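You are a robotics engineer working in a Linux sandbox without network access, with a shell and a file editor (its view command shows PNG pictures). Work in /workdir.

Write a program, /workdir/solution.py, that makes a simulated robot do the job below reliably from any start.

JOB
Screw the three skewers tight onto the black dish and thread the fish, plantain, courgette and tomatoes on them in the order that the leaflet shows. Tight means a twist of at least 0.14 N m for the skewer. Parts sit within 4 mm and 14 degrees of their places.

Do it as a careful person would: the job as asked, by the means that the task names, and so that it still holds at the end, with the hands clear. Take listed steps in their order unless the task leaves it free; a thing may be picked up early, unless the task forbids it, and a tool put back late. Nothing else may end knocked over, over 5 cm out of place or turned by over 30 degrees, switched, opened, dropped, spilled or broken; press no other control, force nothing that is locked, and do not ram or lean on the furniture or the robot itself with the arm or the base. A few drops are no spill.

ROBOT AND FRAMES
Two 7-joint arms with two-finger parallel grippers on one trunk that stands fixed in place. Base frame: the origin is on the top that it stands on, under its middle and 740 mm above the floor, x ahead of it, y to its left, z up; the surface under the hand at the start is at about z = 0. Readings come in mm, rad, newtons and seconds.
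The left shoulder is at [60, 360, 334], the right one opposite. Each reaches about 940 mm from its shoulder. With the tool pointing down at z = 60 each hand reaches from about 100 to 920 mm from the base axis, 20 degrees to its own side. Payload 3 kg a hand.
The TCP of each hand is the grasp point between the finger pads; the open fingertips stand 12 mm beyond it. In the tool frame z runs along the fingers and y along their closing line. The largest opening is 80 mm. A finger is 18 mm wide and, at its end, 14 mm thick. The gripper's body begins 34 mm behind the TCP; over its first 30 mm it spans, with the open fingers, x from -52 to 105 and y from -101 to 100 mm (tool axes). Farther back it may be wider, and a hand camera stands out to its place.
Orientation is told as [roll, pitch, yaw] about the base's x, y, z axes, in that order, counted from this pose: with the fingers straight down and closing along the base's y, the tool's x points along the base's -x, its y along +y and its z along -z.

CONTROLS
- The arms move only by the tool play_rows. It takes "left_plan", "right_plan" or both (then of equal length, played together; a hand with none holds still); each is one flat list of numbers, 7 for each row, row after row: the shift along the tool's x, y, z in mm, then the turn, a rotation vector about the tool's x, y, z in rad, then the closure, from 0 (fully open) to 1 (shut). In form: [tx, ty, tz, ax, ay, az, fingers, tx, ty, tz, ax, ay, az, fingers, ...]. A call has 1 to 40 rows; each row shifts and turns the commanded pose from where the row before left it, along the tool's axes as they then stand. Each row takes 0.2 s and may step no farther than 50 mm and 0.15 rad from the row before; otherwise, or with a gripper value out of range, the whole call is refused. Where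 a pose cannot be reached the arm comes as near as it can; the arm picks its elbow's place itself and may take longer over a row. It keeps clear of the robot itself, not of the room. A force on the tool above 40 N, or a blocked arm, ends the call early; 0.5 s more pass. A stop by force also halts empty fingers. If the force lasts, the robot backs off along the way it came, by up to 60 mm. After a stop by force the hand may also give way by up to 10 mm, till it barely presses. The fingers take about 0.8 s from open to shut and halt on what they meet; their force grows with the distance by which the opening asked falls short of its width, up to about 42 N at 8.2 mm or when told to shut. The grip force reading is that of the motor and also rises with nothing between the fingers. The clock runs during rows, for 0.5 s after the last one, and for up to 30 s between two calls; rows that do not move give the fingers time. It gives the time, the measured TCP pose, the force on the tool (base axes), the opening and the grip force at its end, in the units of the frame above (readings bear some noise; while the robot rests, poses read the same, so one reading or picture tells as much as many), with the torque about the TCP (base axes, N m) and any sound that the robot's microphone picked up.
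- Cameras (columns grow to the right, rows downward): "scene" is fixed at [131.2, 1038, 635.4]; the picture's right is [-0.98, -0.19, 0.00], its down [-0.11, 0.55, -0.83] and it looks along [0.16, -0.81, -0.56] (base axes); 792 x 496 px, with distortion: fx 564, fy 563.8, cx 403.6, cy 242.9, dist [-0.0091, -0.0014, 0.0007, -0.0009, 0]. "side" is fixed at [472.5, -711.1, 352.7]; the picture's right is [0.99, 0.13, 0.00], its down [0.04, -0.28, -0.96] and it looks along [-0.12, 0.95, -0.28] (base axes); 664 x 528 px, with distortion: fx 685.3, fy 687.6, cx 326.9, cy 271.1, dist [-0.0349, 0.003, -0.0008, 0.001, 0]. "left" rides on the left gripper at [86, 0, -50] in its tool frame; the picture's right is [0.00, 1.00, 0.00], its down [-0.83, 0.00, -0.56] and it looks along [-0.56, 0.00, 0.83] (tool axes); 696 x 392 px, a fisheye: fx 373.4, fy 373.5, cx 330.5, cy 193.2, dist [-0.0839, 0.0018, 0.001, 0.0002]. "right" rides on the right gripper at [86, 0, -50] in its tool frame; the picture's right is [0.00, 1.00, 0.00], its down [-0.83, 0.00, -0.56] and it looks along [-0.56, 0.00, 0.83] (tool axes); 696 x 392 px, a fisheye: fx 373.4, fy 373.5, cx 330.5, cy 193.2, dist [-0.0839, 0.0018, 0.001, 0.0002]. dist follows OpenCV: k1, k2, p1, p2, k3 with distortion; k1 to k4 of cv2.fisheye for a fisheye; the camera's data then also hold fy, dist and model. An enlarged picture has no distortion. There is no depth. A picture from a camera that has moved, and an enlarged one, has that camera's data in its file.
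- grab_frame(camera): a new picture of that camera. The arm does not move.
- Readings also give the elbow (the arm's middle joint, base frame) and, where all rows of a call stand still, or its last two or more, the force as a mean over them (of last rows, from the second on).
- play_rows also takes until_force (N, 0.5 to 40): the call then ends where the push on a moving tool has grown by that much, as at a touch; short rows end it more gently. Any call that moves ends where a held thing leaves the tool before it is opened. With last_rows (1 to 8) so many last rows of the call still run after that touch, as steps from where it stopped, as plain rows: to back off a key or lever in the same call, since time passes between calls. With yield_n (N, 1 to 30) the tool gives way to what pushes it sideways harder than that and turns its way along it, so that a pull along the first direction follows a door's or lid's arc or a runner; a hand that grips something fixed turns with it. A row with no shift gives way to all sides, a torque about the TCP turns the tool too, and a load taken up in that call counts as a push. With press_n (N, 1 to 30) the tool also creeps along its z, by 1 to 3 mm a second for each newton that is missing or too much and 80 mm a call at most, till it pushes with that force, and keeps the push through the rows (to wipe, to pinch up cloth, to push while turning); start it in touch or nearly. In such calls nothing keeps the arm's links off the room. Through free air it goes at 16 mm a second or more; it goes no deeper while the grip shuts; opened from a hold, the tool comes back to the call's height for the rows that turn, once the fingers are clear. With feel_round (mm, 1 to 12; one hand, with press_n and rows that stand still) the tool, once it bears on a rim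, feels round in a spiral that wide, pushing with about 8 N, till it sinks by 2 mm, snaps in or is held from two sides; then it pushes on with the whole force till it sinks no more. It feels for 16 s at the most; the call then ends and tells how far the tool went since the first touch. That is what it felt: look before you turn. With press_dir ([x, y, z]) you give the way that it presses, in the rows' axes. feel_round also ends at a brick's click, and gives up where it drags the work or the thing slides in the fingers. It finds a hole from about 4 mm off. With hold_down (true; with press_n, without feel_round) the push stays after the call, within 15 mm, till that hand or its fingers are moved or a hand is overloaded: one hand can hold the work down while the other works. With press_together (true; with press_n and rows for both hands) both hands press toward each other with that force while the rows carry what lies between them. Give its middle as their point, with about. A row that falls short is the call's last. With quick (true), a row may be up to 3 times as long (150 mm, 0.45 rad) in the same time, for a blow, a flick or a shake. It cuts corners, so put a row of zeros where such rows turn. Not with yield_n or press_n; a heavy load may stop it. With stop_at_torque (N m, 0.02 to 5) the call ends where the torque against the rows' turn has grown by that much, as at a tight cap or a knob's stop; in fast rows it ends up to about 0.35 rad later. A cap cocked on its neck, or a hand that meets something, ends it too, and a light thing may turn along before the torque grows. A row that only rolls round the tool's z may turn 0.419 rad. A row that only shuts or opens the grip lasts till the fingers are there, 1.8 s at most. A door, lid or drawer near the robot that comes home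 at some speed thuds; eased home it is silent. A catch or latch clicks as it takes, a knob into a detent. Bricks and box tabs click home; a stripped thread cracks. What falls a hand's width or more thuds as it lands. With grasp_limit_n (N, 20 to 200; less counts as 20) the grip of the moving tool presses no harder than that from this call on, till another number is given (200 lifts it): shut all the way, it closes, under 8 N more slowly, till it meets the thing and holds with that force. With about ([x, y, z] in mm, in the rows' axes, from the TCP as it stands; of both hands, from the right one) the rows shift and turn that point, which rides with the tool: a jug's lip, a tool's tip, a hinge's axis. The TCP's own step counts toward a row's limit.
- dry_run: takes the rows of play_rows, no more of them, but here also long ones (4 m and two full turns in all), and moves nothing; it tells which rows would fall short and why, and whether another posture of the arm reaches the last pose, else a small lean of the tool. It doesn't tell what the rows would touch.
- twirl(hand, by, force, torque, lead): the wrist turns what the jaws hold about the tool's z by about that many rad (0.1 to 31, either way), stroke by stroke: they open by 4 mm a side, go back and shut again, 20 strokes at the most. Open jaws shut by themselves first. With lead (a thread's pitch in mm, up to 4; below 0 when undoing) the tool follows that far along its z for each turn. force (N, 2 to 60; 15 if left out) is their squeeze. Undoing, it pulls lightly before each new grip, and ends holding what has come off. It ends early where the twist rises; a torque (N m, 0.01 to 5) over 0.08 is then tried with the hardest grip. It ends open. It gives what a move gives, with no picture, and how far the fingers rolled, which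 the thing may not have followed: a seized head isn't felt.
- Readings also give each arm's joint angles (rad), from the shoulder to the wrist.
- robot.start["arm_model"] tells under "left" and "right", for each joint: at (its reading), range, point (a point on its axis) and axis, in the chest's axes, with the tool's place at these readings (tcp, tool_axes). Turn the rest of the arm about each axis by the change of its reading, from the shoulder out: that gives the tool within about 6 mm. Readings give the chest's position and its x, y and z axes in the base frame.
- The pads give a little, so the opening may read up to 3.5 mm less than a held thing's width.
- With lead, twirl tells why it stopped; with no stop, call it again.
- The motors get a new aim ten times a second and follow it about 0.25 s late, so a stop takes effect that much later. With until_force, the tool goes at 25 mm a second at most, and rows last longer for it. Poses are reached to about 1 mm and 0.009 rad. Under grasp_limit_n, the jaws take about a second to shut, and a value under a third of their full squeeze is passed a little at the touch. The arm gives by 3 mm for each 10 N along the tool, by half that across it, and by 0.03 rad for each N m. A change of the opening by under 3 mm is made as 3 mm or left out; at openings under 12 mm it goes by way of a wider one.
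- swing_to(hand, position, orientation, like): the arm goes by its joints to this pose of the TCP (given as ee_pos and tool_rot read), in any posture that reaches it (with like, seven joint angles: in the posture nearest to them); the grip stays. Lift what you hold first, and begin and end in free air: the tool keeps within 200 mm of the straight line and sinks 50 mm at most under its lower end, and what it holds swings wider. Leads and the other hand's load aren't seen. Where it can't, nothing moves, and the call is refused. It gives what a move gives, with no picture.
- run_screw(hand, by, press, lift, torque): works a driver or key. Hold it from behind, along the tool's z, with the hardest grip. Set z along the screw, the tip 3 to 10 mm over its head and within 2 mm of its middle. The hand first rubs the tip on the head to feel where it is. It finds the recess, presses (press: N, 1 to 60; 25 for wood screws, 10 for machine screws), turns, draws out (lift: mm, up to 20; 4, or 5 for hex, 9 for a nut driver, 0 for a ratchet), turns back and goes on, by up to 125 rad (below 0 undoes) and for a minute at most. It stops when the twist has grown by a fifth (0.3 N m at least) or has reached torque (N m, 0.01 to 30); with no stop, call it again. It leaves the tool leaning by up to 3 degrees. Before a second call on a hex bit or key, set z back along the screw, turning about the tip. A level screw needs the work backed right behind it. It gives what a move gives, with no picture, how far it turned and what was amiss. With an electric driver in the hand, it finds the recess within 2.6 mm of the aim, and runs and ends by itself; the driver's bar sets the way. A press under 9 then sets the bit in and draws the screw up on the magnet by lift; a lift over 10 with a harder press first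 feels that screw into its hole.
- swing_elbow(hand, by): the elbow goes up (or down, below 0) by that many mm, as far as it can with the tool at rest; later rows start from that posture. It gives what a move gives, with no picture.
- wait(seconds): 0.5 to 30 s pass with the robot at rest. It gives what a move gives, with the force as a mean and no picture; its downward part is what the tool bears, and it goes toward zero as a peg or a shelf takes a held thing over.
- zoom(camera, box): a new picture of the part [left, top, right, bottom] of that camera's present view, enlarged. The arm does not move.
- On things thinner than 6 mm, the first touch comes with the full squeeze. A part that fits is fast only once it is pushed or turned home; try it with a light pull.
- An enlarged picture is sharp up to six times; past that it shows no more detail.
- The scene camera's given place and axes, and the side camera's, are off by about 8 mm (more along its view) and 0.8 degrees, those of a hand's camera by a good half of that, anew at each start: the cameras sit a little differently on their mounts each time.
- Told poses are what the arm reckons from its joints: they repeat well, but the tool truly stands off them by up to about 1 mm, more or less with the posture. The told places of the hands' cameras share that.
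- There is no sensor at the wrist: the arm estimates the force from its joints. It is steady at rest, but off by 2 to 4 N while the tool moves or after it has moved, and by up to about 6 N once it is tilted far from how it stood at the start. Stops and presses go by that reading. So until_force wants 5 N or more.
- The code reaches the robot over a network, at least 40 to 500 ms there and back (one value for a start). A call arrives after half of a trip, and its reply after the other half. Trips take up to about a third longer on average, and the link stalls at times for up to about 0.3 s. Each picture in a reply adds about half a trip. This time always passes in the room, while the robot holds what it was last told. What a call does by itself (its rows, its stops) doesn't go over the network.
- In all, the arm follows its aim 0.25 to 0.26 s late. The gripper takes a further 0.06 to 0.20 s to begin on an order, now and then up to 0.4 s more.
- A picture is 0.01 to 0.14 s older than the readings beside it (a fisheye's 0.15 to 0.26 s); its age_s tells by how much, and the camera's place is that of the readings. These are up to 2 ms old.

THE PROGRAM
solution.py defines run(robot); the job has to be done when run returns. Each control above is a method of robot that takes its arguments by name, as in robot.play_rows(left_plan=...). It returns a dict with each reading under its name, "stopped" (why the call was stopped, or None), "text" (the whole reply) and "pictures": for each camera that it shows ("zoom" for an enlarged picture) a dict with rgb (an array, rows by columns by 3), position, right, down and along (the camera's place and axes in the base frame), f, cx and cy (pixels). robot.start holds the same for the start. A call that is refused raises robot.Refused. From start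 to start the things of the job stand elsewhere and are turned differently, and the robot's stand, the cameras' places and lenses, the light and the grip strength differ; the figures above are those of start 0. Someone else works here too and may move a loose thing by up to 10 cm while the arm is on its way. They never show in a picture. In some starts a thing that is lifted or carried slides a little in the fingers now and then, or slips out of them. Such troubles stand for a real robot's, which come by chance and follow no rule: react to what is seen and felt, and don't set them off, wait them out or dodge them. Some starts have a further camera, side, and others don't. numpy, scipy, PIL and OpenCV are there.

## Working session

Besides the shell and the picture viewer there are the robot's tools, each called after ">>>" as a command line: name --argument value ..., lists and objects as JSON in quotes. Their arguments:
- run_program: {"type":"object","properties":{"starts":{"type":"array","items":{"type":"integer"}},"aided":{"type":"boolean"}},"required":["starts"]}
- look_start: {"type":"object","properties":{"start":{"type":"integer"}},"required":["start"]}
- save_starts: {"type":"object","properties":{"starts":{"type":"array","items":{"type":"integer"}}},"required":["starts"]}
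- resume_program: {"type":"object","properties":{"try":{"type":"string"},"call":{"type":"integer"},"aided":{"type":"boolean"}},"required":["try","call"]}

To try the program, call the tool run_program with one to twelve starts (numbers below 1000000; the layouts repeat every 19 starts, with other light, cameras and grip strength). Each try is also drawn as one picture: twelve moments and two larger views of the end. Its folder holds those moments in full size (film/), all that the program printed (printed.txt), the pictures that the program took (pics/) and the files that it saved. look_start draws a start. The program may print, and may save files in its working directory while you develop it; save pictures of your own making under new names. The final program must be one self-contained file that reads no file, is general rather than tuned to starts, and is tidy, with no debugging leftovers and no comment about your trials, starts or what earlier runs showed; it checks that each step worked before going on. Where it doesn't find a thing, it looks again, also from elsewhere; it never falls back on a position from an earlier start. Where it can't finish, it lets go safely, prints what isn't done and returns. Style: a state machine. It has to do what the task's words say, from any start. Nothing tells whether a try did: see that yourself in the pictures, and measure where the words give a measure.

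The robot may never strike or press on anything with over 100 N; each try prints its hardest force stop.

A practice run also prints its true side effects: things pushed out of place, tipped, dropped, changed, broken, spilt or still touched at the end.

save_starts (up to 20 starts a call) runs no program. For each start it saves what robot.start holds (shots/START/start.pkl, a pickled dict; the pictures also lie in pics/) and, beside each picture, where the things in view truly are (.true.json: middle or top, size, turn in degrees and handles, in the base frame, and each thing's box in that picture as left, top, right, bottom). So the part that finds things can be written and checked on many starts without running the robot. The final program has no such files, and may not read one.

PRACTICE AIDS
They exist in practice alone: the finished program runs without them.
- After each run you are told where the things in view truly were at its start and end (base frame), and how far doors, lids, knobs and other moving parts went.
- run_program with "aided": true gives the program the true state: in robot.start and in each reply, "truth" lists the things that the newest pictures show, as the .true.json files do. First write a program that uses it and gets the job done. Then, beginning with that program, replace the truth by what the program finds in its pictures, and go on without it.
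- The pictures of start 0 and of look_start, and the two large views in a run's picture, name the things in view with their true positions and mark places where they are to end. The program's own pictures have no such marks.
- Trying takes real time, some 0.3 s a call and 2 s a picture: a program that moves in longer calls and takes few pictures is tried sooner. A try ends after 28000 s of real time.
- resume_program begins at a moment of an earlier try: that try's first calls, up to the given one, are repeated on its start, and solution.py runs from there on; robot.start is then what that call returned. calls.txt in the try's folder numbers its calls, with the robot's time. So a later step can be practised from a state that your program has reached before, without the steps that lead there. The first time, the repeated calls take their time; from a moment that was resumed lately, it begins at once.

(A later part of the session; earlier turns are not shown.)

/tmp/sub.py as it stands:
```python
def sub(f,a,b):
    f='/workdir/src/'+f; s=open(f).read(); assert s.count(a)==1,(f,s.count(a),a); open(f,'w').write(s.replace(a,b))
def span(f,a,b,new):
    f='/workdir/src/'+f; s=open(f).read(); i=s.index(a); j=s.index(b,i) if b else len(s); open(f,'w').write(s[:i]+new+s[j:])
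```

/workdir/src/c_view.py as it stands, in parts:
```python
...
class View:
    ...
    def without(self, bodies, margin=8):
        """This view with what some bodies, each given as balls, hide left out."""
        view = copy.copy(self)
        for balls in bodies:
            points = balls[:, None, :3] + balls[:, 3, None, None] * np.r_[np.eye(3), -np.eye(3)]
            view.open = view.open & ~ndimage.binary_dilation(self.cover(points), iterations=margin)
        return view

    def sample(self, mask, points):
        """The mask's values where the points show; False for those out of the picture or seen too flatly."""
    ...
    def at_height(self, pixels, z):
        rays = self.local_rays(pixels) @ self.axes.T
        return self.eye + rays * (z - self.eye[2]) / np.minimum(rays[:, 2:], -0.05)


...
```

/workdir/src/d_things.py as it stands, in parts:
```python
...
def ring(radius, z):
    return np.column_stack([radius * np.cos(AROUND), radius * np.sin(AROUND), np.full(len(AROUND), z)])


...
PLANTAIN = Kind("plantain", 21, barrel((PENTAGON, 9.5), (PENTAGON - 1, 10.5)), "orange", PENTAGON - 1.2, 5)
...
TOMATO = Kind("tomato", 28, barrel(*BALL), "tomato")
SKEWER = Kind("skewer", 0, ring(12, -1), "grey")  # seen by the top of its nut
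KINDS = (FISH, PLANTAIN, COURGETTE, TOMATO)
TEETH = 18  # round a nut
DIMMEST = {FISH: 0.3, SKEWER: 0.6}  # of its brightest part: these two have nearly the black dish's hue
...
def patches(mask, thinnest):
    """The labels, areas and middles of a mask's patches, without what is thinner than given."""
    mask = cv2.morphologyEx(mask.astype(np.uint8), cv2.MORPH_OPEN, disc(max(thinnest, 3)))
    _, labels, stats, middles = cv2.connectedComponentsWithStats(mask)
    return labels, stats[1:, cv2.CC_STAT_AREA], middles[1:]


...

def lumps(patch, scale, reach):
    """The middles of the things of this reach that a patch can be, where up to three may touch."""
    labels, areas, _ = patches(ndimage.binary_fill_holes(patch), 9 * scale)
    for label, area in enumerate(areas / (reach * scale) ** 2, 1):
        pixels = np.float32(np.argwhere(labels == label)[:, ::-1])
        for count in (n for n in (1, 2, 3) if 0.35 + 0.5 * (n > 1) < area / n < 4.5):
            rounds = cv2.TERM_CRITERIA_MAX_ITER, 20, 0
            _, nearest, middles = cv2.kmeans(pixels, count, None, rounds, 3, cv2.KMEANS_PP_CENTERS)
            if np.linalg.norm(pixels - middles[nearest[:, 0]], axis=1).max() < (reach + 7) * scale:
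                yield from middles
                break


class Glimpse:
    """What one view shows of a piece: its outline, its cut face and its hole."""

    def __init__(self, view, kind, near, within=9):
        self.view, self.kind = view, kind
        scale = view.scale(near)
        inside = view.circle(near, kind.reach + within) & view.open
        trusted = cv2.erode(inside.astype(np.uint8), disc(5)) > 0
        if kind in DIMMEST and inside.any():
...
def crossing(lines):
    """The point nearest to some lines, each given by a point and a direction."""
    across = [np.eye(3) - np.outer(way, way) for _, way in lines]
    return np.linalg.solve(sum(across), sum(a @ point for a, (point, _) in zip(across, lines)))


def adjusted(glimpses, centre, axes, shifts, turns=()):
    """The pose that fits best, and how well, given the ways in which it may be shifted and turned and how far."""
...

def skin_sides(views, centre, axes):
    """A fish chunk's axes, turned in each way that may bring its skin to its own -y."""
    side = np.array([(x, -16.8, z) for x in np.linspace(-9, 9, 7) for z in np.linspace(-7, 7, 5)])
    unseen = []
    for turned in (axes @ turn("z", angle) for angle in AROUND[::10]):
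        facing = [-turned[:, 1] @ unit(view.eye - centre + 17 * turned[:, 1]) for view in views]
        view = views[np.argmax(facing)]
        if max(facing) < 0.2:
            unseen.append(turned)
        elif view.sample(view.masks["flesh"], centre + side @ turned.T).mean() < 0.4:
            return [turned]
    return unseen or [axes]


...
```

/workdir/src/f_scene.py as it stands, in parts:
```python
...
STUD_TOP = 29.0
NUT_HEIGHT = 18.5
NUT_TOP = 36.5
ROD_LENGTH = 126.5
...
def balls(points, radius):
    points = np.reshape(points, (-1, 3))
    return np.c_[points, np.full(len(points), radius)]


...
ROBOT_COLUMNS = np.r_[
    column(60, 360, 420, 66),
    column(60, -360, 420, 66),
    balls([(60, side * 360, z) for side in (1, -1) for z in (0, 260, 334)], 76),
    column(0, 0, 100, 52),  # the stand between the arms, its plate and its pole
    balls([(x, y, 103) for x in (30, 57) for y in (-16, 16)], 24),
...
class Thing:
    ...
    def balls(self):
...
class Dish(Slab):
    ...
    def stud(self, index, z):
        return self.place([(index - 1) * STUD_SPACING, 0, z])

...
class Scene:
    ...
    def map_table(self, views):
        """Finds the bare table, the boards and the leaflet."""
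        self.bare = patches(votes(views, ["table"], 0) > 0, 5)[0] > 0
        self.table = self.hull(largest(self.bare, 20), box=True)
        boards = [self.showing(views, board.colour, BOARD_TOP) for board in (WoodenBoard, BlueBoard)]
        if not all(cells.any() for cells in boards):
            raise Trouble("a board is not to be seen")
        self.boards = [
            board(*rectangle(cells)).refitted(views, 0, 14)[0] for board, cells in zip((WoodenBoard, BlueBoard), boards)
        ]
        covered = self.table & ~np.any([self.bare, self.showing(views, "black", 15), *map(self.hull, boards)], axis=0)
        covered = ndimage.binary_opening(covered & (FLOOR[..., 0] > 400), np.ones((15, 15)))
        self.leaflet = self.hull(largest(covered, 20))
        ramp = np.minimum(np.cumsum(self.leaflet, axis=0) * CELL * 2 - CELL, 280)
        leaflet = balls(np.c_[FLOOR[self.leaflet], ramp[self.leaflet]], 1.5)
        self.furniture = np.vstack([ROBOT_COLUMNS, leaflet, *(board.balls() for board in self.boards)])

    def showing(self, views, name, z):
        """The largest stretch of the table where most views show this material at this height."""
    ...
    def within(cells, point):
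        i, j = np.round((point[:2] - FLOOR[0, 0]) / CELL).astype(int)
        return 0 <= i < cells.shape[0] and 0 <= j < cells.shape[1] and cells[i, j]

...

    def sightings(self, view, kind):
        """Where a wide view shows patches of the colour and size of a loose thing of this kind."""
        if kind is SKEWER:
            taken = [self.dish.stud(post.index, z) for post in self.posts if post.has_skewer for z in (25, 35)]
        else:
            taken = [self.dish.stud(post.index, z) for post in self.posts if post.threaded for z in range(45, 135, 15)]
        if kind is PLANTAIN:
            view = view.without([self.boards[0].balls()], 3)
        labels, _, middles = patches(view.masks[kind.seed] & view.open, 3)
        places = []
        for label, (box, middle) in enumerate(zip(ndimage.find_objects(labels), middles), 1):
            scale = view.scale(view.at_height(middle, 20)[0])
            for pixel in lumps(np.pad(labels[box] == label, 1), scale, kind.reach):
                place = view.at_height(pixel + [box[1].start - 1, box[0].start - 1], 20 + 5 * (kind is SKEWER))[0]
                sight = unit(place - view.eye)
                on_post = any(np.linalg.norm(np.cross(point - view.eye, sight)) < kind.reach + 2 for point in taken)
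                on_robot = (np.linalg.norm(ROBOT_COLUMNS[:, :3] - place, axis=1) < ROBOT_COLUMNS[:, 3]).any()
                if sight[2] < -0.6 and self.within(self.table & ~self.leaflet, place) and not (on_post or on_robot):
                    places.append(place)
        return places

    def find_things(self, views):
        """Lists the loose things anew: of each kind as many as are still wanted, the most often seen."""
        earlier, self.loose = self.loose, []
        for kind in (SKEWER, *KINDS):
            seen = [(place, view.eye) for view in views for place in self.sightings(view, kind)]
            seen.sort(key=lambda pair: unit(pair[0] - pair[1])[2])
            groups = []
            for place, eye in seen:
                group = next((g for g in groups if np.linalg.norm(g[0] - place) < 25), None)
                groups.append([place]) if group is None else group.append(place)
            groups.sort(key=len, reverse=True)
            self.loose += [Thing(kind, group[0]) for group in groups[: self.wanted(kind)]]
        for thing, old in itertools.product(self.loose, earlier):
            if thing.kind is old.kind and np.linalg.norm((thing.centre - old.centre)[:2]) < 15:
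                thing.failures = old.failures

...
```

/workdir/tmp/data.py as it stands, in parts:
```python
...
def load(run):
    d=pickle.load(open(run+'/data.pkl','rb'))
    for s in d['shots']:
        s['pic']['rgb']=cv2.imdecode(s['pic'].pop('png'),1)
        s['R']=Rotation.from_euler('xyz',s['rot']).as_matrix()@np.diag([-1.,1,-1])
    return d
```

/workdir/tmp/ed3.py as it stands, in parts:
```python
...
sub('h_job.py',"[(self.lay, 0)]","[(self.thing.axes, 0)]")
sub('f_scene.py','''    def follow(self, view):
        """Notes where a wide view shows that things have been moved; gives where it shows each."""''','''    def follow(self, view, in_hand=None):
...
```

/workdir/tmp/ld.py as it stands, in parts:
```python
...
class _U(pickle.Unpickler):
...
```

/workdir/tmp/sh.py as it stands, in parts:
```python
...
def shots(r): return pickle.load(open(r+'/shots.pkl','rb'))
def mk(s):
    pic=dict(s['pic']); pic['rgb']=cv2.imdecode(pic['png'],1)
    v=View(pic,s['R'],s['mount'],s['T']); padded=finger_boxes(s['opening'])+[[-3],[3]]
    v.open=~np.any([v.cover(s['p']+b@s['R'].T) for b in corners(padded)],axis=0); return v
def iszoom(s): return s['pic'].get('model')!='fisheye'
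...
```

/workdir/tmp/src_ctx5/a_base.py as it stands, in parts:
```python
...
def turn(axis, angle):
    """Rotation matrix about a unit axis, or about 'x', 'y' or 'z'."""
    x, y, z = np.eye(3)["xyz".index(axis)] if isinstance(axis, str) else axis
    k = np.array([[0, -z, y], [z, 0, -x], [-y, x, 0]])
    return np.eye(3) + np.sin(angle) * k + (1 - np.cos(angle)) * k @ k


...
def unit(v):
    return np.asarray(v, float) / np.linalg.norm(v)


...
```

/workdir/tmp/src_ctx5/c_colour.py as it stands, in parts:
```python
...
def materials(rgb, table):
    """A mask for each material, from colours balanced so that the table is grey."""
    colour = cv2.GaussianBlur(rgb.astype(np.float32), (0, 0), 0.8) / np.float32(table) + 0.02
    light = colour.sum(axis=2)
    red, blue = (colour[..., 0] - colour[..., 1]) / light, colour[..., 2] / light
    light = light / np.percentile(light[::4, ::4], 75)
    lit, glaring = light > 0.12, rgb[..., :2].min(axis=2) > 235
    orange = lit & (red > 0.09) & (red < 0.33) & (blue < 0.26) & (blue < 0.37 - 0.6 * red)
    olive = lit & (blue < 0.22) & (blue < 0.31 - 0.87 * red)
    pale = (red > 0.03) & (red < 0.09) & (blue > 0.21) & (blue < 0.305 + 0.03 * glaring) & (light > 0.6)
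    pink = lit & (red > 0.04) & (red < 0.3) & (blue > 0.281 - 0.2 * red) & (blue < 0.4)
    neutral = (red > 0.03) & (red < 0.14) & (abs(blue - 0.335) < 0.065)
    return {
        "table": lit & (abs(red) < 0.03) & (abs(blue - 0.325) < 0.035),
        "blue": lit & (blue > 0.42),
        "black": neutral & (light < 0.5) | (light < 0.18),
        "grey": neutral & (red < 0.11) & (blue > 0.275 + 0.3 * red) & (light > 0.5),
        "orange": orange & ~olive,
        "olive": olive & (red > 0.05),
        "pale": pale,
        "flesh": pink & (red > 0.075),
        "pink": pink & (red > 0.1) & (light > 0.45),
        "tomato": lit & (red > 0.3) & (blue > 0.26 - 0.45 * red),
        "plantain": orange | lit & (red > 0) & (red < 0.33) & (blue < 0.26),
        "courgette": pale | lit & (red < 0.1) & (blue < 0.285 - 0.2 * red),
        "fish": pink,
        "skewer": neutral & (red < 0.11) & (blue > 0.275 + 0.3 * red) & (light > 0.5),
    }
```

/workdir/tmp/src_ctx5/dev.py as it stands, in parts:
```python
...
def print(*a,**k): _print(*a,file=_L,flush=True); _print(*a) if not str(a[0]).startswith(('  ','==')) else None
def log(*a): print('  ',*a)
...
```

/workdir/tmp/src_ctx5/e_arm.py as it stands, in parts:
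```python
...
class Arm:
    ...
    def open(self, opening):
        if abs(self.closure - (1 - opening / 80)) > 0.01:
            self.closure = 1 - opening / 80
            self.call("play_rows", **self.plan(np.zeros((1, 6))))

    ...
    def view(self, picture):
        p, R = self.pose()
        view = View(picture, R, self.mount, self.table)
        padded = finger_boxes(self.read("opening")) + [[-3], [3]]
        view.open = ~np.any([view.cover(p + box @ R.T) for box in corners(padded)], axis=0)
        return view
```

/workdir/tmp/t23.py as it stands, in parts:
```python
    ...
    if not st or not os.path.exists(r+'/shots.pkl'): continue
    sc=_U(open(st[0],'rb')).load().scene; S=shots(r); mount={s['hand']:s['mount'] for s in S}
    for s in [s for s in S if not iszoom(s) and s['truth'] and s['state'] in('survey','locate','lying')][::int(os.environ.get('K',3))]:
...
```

View /workdir/tmp/a.png

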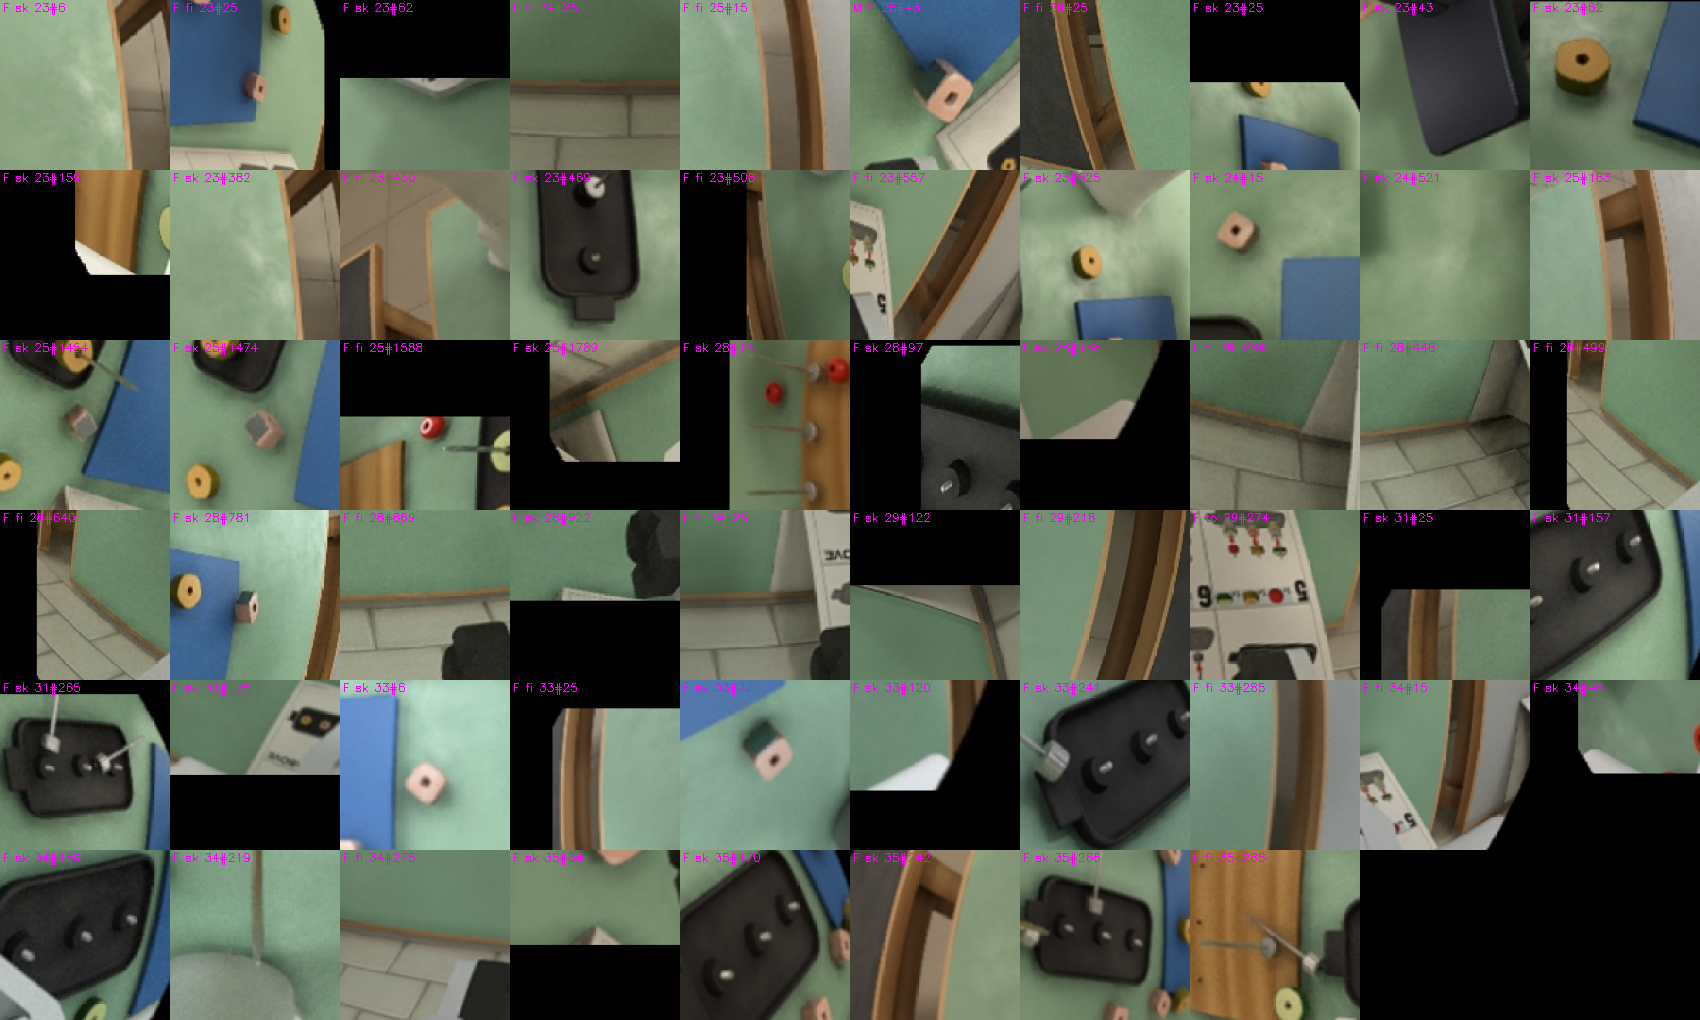

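```bash
cd /workdir/tmp && export OMP_NUM_THREADS=1 && cat > ed.py <<'E'
from sub import *
span('d_things.py','def lumps(','class Glimpse','''def lumps(patch, scale, kind):
    """The middles of the things of this kind that a patch can be, where up to three may touch."""
    if max(patch.shape) > (300 if kind is SKEWER else 130) * scale:
        return
    labels, areas, _ = patches(patch if kind is SKEWER else ndimage.binary_fill_holes(patch), 12 * scale)
    for label, area in enumerate(areas / (kind.reach * scale) ** 2, 1):
        pixels = np.float32(np.argwhere(labels == label)[:, ::-1])
        for count in (n for n in (1, 2, 3) if (0.4 if n == 1 else 1.3) < area / n < 5):
            rounds = cv2.TERM_CRITERIA_MAX_ITER, 20, 0
            _, nearest, middles = cv2.kmeans(pixels, count, None, rounds, 3, cv2.KMEANS_PP_CENTERS)
            if np.linalg.norm(pixels - middles[nearest[:, 0]], axis=1).max() < (kind.reach + 7) * scale:
                yield from middles
                break


''')
span('f_scene.py','    def sightings(','    def find_things','''    def sightings(self, view, kind):
        """Where a wide view shows patches of the colour and size of a loose thing of this kind."""
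        if kind is SKEWER:
            taken = [self.dish.stud(post.index, z) for post in self.posts for z in (25, 35)[: 1 + post.has_skewer]]
        else:
            taken = [self.dish.stud(post.index, z) for post in self.posts if post.threaded for z in range(45, 135, 15)]
        shown = view.without([self.boards[0].balls()] * (kind is PLANTAIN), 3).open
        labels, _, middles = patches(view.masks[kind.seed] & shown, 3)
        places = []
        for label, (box, middle) in enumerate(zip(ndimage.find_objects(labels), middles), 1):
            scale = view.scale(view.at_height(middle, 20)[0])
            for pixel in lumps(np.pad(labels[box] == label, 1), scale, kind):
                place = view.at_height(pixel + [box[1].start - 1, box[0].start - 1], 20 + 5 * (kind is SKEWER))[0]
                sight = unit(place - view.eye)
                on_post = any(np.linalg.norm(np.cross(point - view.eye, sight)) < kind.reach for point in taken)
                on_robot = (np.linalg.norm(ROBOT_COLUMNS[:, :3] - place, axis=1) < ROBOT_COLUMNS[:, 3]).any()
                whole = view.sample(view.open, place + ring(12, 0)).all()
                if whole and self.within(self.table, place) and not (on_post or on_robot):
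                    places.append(place)
        return places

''')
sub('f_scene.py','''*(board.balls() for board in self.boards)])
''','''*(board.balls() for board in self.boards)])
        self.table = ndimage.binary_erosion(self.table & ~self.leaflet, iterations=4, border_value=1)
''')
sub('c_colour.py','''    return {''','''    tomato = lit & (red > 0.3) & (blue > 0.26 - 0.45 * red)
    grey = neutral & (red < 0.11) & (blue > 0.275 + 0.3 * red) & (light > 0.5)
    return {''')
sub('c_colour.py','''"grey": neutral & (red < 0.11) & (blue > 0.275 + 0.3 * red) & (light > 0.5),''','"grey": grey,')
sub('c_colour.py','''"skewer": neutral & (red < 0.11) & (blue > 0.275 + 0.3 * red) & (light > 0.5),''','"skewer": grey,')
sub('c_colour.py','''"tomato": lit & (red > 0.3) & (blue > 0.26 - 0.45 * red),''','"tomato": tomato,')
sub('c_colour.py','''(light > 0.45),''','(light > 0.45) & ~ndimage.binary_fill_holes(tomato),')
E
python ed.py && sed -i "s/sc=_U(open(st\[0\],'rb')).load().scene;/sc=_U(open(st[0],'rb')).load().scene; sc.table=ndimage.binary_erosion(sc.table\&~sc.leaflet,iterations=4,border_value=1);/" t23.py && time python t23.py '032_*' '033_*' '034_*'
```

```text
[(('courgette', 'ok'), 583), (('fish', 'FALSE'), 13), (('fish', 'MISS'), 3), (('fish', 'ok'), 523), (('plantain', 'FALSE'), 4), (('plantain', 'MISS'), 2), (('plantain', 'ok'), 501), (('skewer', 'FALSE'), 71), (('skewer', 'MISS'), 11), (('skewer', 'ok'), 380), (('tomato', 'FALSE'), 1), (('tomato', 'MISS'), 2), (('tomato', 'ok'), 615)]
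real	0m26.874s
user	0m28.218s
sys	0m4.350s
```

View /workdir/tmp/a.png

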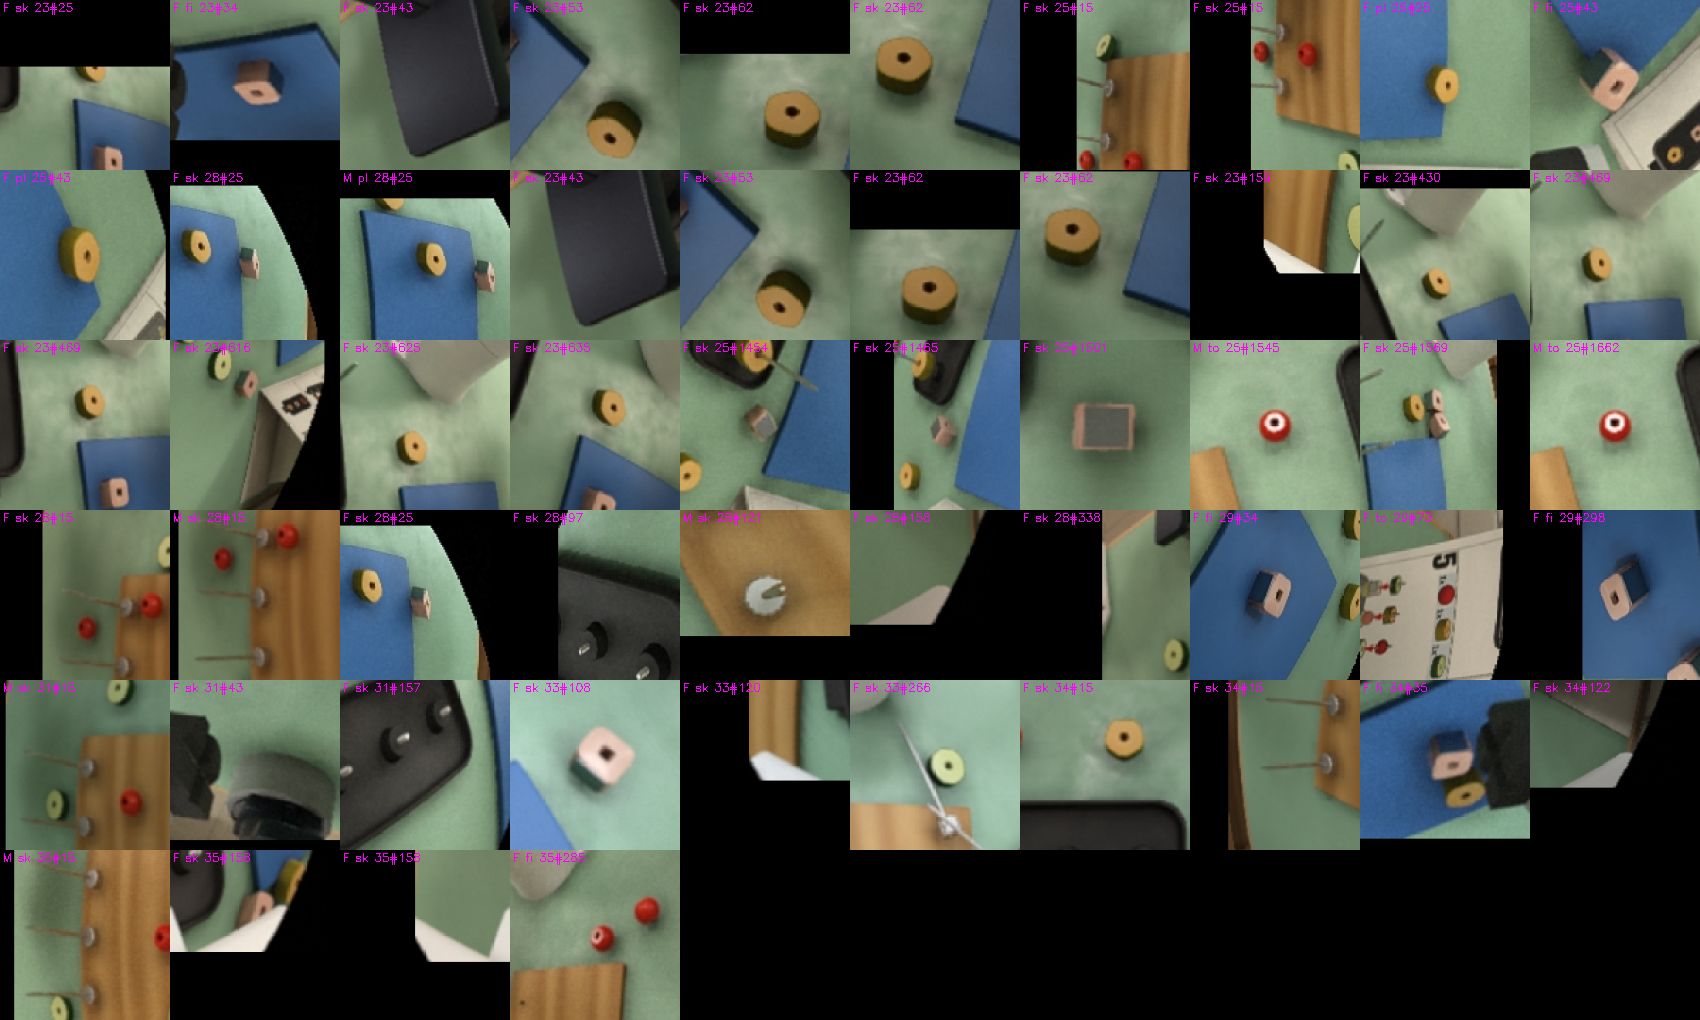

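```bash
cd /workdir/tmp && export OMP_NUM_THREADS=1 && cat > ed.py <<'E'
from sub import *
span('d_things.py','def lumps(','class Glimpse','''def lumps(patch, scale, kind):
    """The middles of the things of this kind that a patch can be, where up to three may touch."""
    if kind is SKEWER:
        labels, areas, _ = patches(patch, 8 * scale)
    else:
        labels, areas, _ = patches(ndimage.binary_fill_holes(patch), 5 * scale)
    for label, area in enumerate(areas / scale**2, 1):
        pixels = np.float32(np.argwhere(labels == label)[:, ::-1])
        for count in (n for n in (1, 2, 3) if (190 if n == 1 else 1.3 * kind.reach**2) < area / n < 5 * kind.reach**2):
            rounds = cv2.TERM_CRITERIA_MAX_ITER, 20, 0
            _, nearest, middles = cv2.kmeans(pixels, count, None, rounds, 3, cv2.KMEANS_PP_CENTERS)
            if np.linalg.norm(pixels - middles[nearest[:, 0]], axis=1).max() < (kind.reach + 7) * scale:
                yield from middles
                break


''')
sub('c_colour.py','''"grey": grey,''','''"grey": grey & (red > 0.04),''')
sub('f_scene.py','ring(12, 0)).all()','ring(16, 0)).all()')
E
python ed.py && time python t23.py '032_*' '033_*' '034_*'
```

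```text
[(('courgette', 'FALSE'), 5), (('courgette', 'ok'), 553), (('fish', 'FALSE'), 64), (('fish', 'MISS'), 2), (('fish', 'ok'), 505), (('plantain', 'FALSE'), 4), (('plantain', 'MISS'), 2), (('plantain', 'ok'), 492), (('skewer', 'FALSE'), 39), (('skewer', 'MISS'), 14), (('skewer', 'ok'), 373), (('tomato', 'FALSE'), 1), (('tomato', 'ok'), 604)]
real	0m29.835s
user	0m31.996s
sys	0m5.006s
```

View /workdir/tmp/a.png

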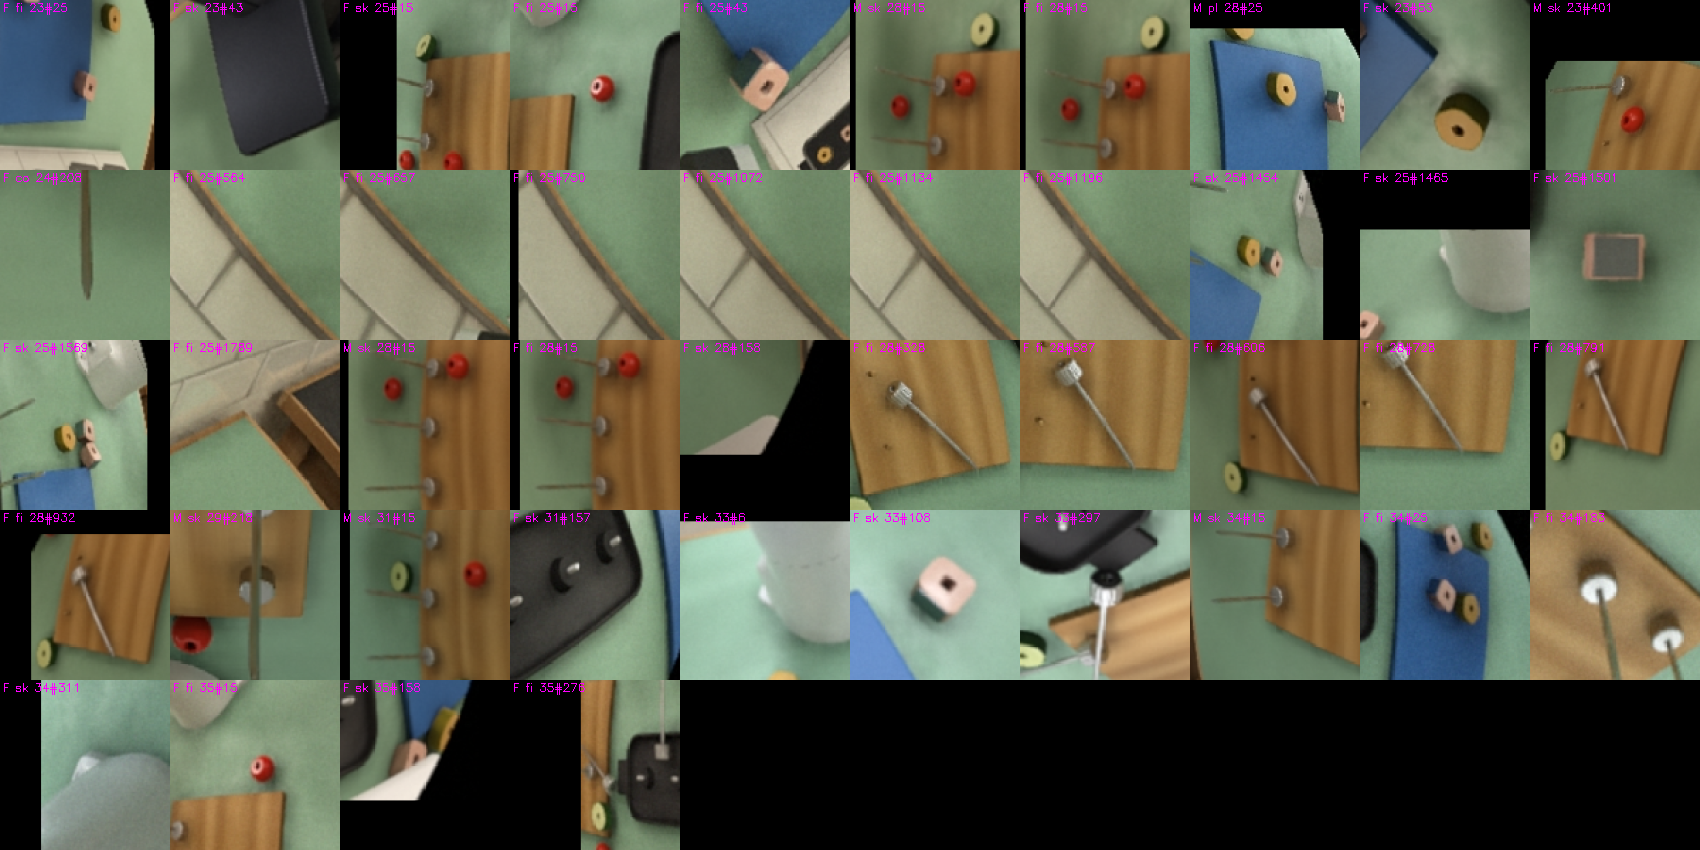

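```bash
cd /workdir/tmp && export OMP_NUM_THREADS=1 && cat > ed.py <<'E'
from sub import *
span('d_things.py','    if kind is SKEWER:\n        labels, areas','    for label, area in enumerate(areas / scale','''    thinnest = {SKEWER: 8, TOMATO: 5}.get(kind, 12)
    labels, areas, _ = patches(patch if kind is SKEWER else ndimage.binary_fill_holes(patch), thinnest * scale)
''')
sub('d_things.py','''def skin_sides(''','''def rod_showing(view, nuts, ways):
    """For each guess of a nut's middle and its rod's way: how much of the rod shows as a thin grey stripe."""
    points = nuts[:, None] + ways[:, None] * np.linspace(24, 128, 14)[:, None]
    aside = np.cross(ways, nuts - view.eye)
    aside = 5.5 * aside[:, None] / np.linalg.norm(aside, axis=1)[:, None, None]
    colours = np.log(cv2.GaussianBlur(view.rgb.astype(np.float32), (0, 0), 1) + 10) * view.open[..., None]
    left, middle, right = (
        cv2.remap(colours, np.float32(view.pixels(points + side * aside)).reshape(len(nuts), -1, 2), None, 1)
        for side in (-1, 0, 1)
    )
    stripe = np.clip(((middle - left) * (middle - right)).sum(axis=2), 0, None) ** 0.5
    metal = view.sample(view.masks["metal"], points).reshape(stripe.shape)
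    return (np.tanh(stripe / 0.3) * (0.3 + 0.7 * metal)).mean(axis=1)


def fit_lying(views, nut):
    """The pose of a skewer that lies with its nut near a point, and how well its rod shows there."""
    random = np.random.default_rng(0)
    guesses = random.normal([*nut, 0, -0.05], [2, 2, 2, 9, 0.15], (12000, 5))
    for _ in range(7):
        yaw, pitch = guesses[:, 3:].T
        ways = np.column_stack([np.cos(yaw) * np.cos(pitch), np.sin(yaw) * np.cos(pitch), np.sin(pitch)])
        showing = np.mean([rod_showing(view, guesses[:, :3], ways) for view in views], axis=0)
        best = np.argsort(((guesses[:, :3] - nut) ** 2).sum(axis=1) / 800 - showing)[:20]
        found, quality = guesses[best[0]], showing[best[0]]
        guesses = np.repeat(guesses[best], 60, axis=0) + random.normal(0, [0.6, 0.6, 0.6, 0.006, 0.012], (1200, 5))
    axes = turn("z", found[3]) @ turn("y", np.pi / 2 - found[4])
    return found[:3] + NUT_HEIGHT / 2 * axes[:, 2], axes, quality


def skin_sides(''')
sub('c_colour.py','''        "orange":''','''        "metal": neutral & (light > 0.3),
        "orange":''')
sub('f_scene.py','NUT_HEIGHT = 18.5\n','')
sub('d_things.py','TEETH = 18','NUT_HEIGHT = 18.5\nTEETH = 18')
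E
python ed.py && python t23.py '033_*' && cat > t24.py <<'E'
from ld import *
from ld import _U
from sh import mk,shots,iszoom,sheet
import time
ims=[];lab=[]
for r in sorted(glob.glob('/workdir/runs/034_*')):
    sc=_U(open(sorted(glob.glob(r+'/st_*_locate.pkl'))[0],'rb')).load().scene
    S=[s for s in shots(r) if s['state']=='lying']; W=[s for s in S if not iszoom(s)]; Z=[s for s in S if iszoom(s)]
    for i in range(0,len(W),3):
        V=[mk(s) for s in W[i:i+2]]; z=mk(Z[i]); aim=z.at_height(np.array(z.rgb.shape[1::-1])/2,20)[0]
        t=min([t for t in W[i]['truth'] if t['name']=='skewer'],key=lambda t:np.linalg.norm(np.array(t['centre'][:2])-aim[:2])); c=np.array(t['centre'])
        P=[sc.sightings(v,SKEWER) for v in V]; out=[]
        for p in P[0]:
            if not P[1] or np.linalg.norm((p-c)[:2])>75: continue
            q=min(P[1],key=lambda q:np.linalg.norm(q-p))
            if np.linalg.norm(q-p)>20: print('  no match',p); continue
            nut=crossing([(v.eye,unit(x-v.eye)) for v,x in zip(V,(p,q))]); t0=time.time()
            G=[Glimpse(mk(s),SKEWER,x,12) for s,x in zip(Z[i:i+2],(p,q))]; uc,_,uq=adjusted(G,nut,np.eye(3),5*np.eye(3))
            cc,A,ql=fit_lying(V,nut); out.append((np.linalg.norm(cc+54*A[:,2]-c),'nut %s up z%.0f q%.2f | q %.2f err %s tilt %.0f/%s  %.1fs'%(nut.round(),uc[2],uq,ql,(cc+54*A[:,2]-c).round(1),np.degrees(np.arccos(A[2,2])),t['tilt'],time.time()-t0)))
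        print(r[-2:],W[i]['n'],c,min(out)[1] if out else 'NONE', [o[1][:40] for o in sorted(out)[1:]])
E
python t24.py
```

```text
[(('courgette', 'ok'), 328), (('fish', 'FALSE'), 3), (('fish', 'MISS'), 2), (('fish', 'ok'), 290), (('plantain', 'ok'), 286), (('skewer', 'FALSE'), 19), (('skewer', 'MISS'), 4), (('skewer', 'ok'), 167), (('tomato', 'ok'), 358)]
29 282 [280.  24.   8.] nut [336.  -4.  18.] up z22 q0.37 | q 0.82 err [-0.7  0.5  2.9] tilt 95/95  0.4s []
29 294 [ 227. -185.    8.] nut [ 285. -209.   21.] up z21 q0.29 | q 0.96 err [ 1.5 -0.2  0.5] tilt 102/95  0.4s []
29 306 [ 290. -264.   14.] nut [ 341. -295.   33.] up z34 q0.25 | q 0.94 err [1.  0.1 3.1] tilt 105/101  0.4s ['nut [ 284. -211.   22.] up z22 q0.00 | q']
31 289 [208. -48.  26.] nut [270. -58.  29.] up z30 q0.35 | q 0.90 err [-1.5  0.1  3.2] tilt 89/84  0.4s []
31 301 [ 237. -196.   14.] nut [ 296. -192.   34.] up z37 q0.31 | q 0.91 err [0.2 0.9 2.8] tilt 106/101  0.4s []
31 313 [238. 100.  22.] nut [270.  45.  27.] up z31 q0.34 | q 0.98 err [ 0.1 -2.1  3.7] tilt 91/87  0.4s []
33 293 [384. -72.  21.] nut [326. -47.  35.] up z38 q0.24 | q 0.83 err [-2.5  2.   4.4] tilt 99/97  0.4s []
33 305 [ 202. -273.   14.] nut [ 259. -255.   32.] up z38 q0.27 | q 0.85 err [97.3 63.7  9.6] tilt 98/100  0.4s []
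33 317 [ 285. -227.   38.] nut [ 323. -175.   37.] up z39 q0.40 | q 0.95 err [0.6 1.3 3.2] tilt 86/84  0.4s ['nut [ 260. -255.   36.] up z39 q0.17 | q']
34 283 [224. -51.   8.] nut [286. -32.  18.] up z24 q0.28 | q 0.93 err [ 0.6 -0.2  1.5] tilt 97/95  0.4s []
34 295 [259. -79.   8.] nut [319. -57.  18.] up z23 q0.33 | q 0.99 err [2.1 1.7 2.6] tilt 97/95  0.4s ['nut [285. -32.  19.] up z27 q0.35 | q 0.']
34 307 [264. 172.  24.] nut [310. 126.  24.] up z25 q0.36 | q 0.97 err [ 1.7 -1.4  3.1] tilt 87/85  0.4s []
35 290 [279. -14.  29.] nut [343. -14.  28.] up z30 q0.41 | q 0.80 err [ 1.5 -0.2  5.1] tilt 84/81  0.4s []
35 302 [ 368. -191.   22.] nut [ 395. -131.   33.] up z39 q0.42 | q 0.96 err [-0.5  1.3  0.9] tilt 98/97  0.4s ['nut [ 378. -206.   28.] up z35 q0.37 | q']
35 314 [ 368. -191.   22.] nut [ 393. -135.   33.] up z40 q0.35 | q 0.87 err [-0.9 -1.6  2.3] tilt 98/97  0.4s ['nut [ 379. -204.   30.] up z35 q0.39 | q']
```

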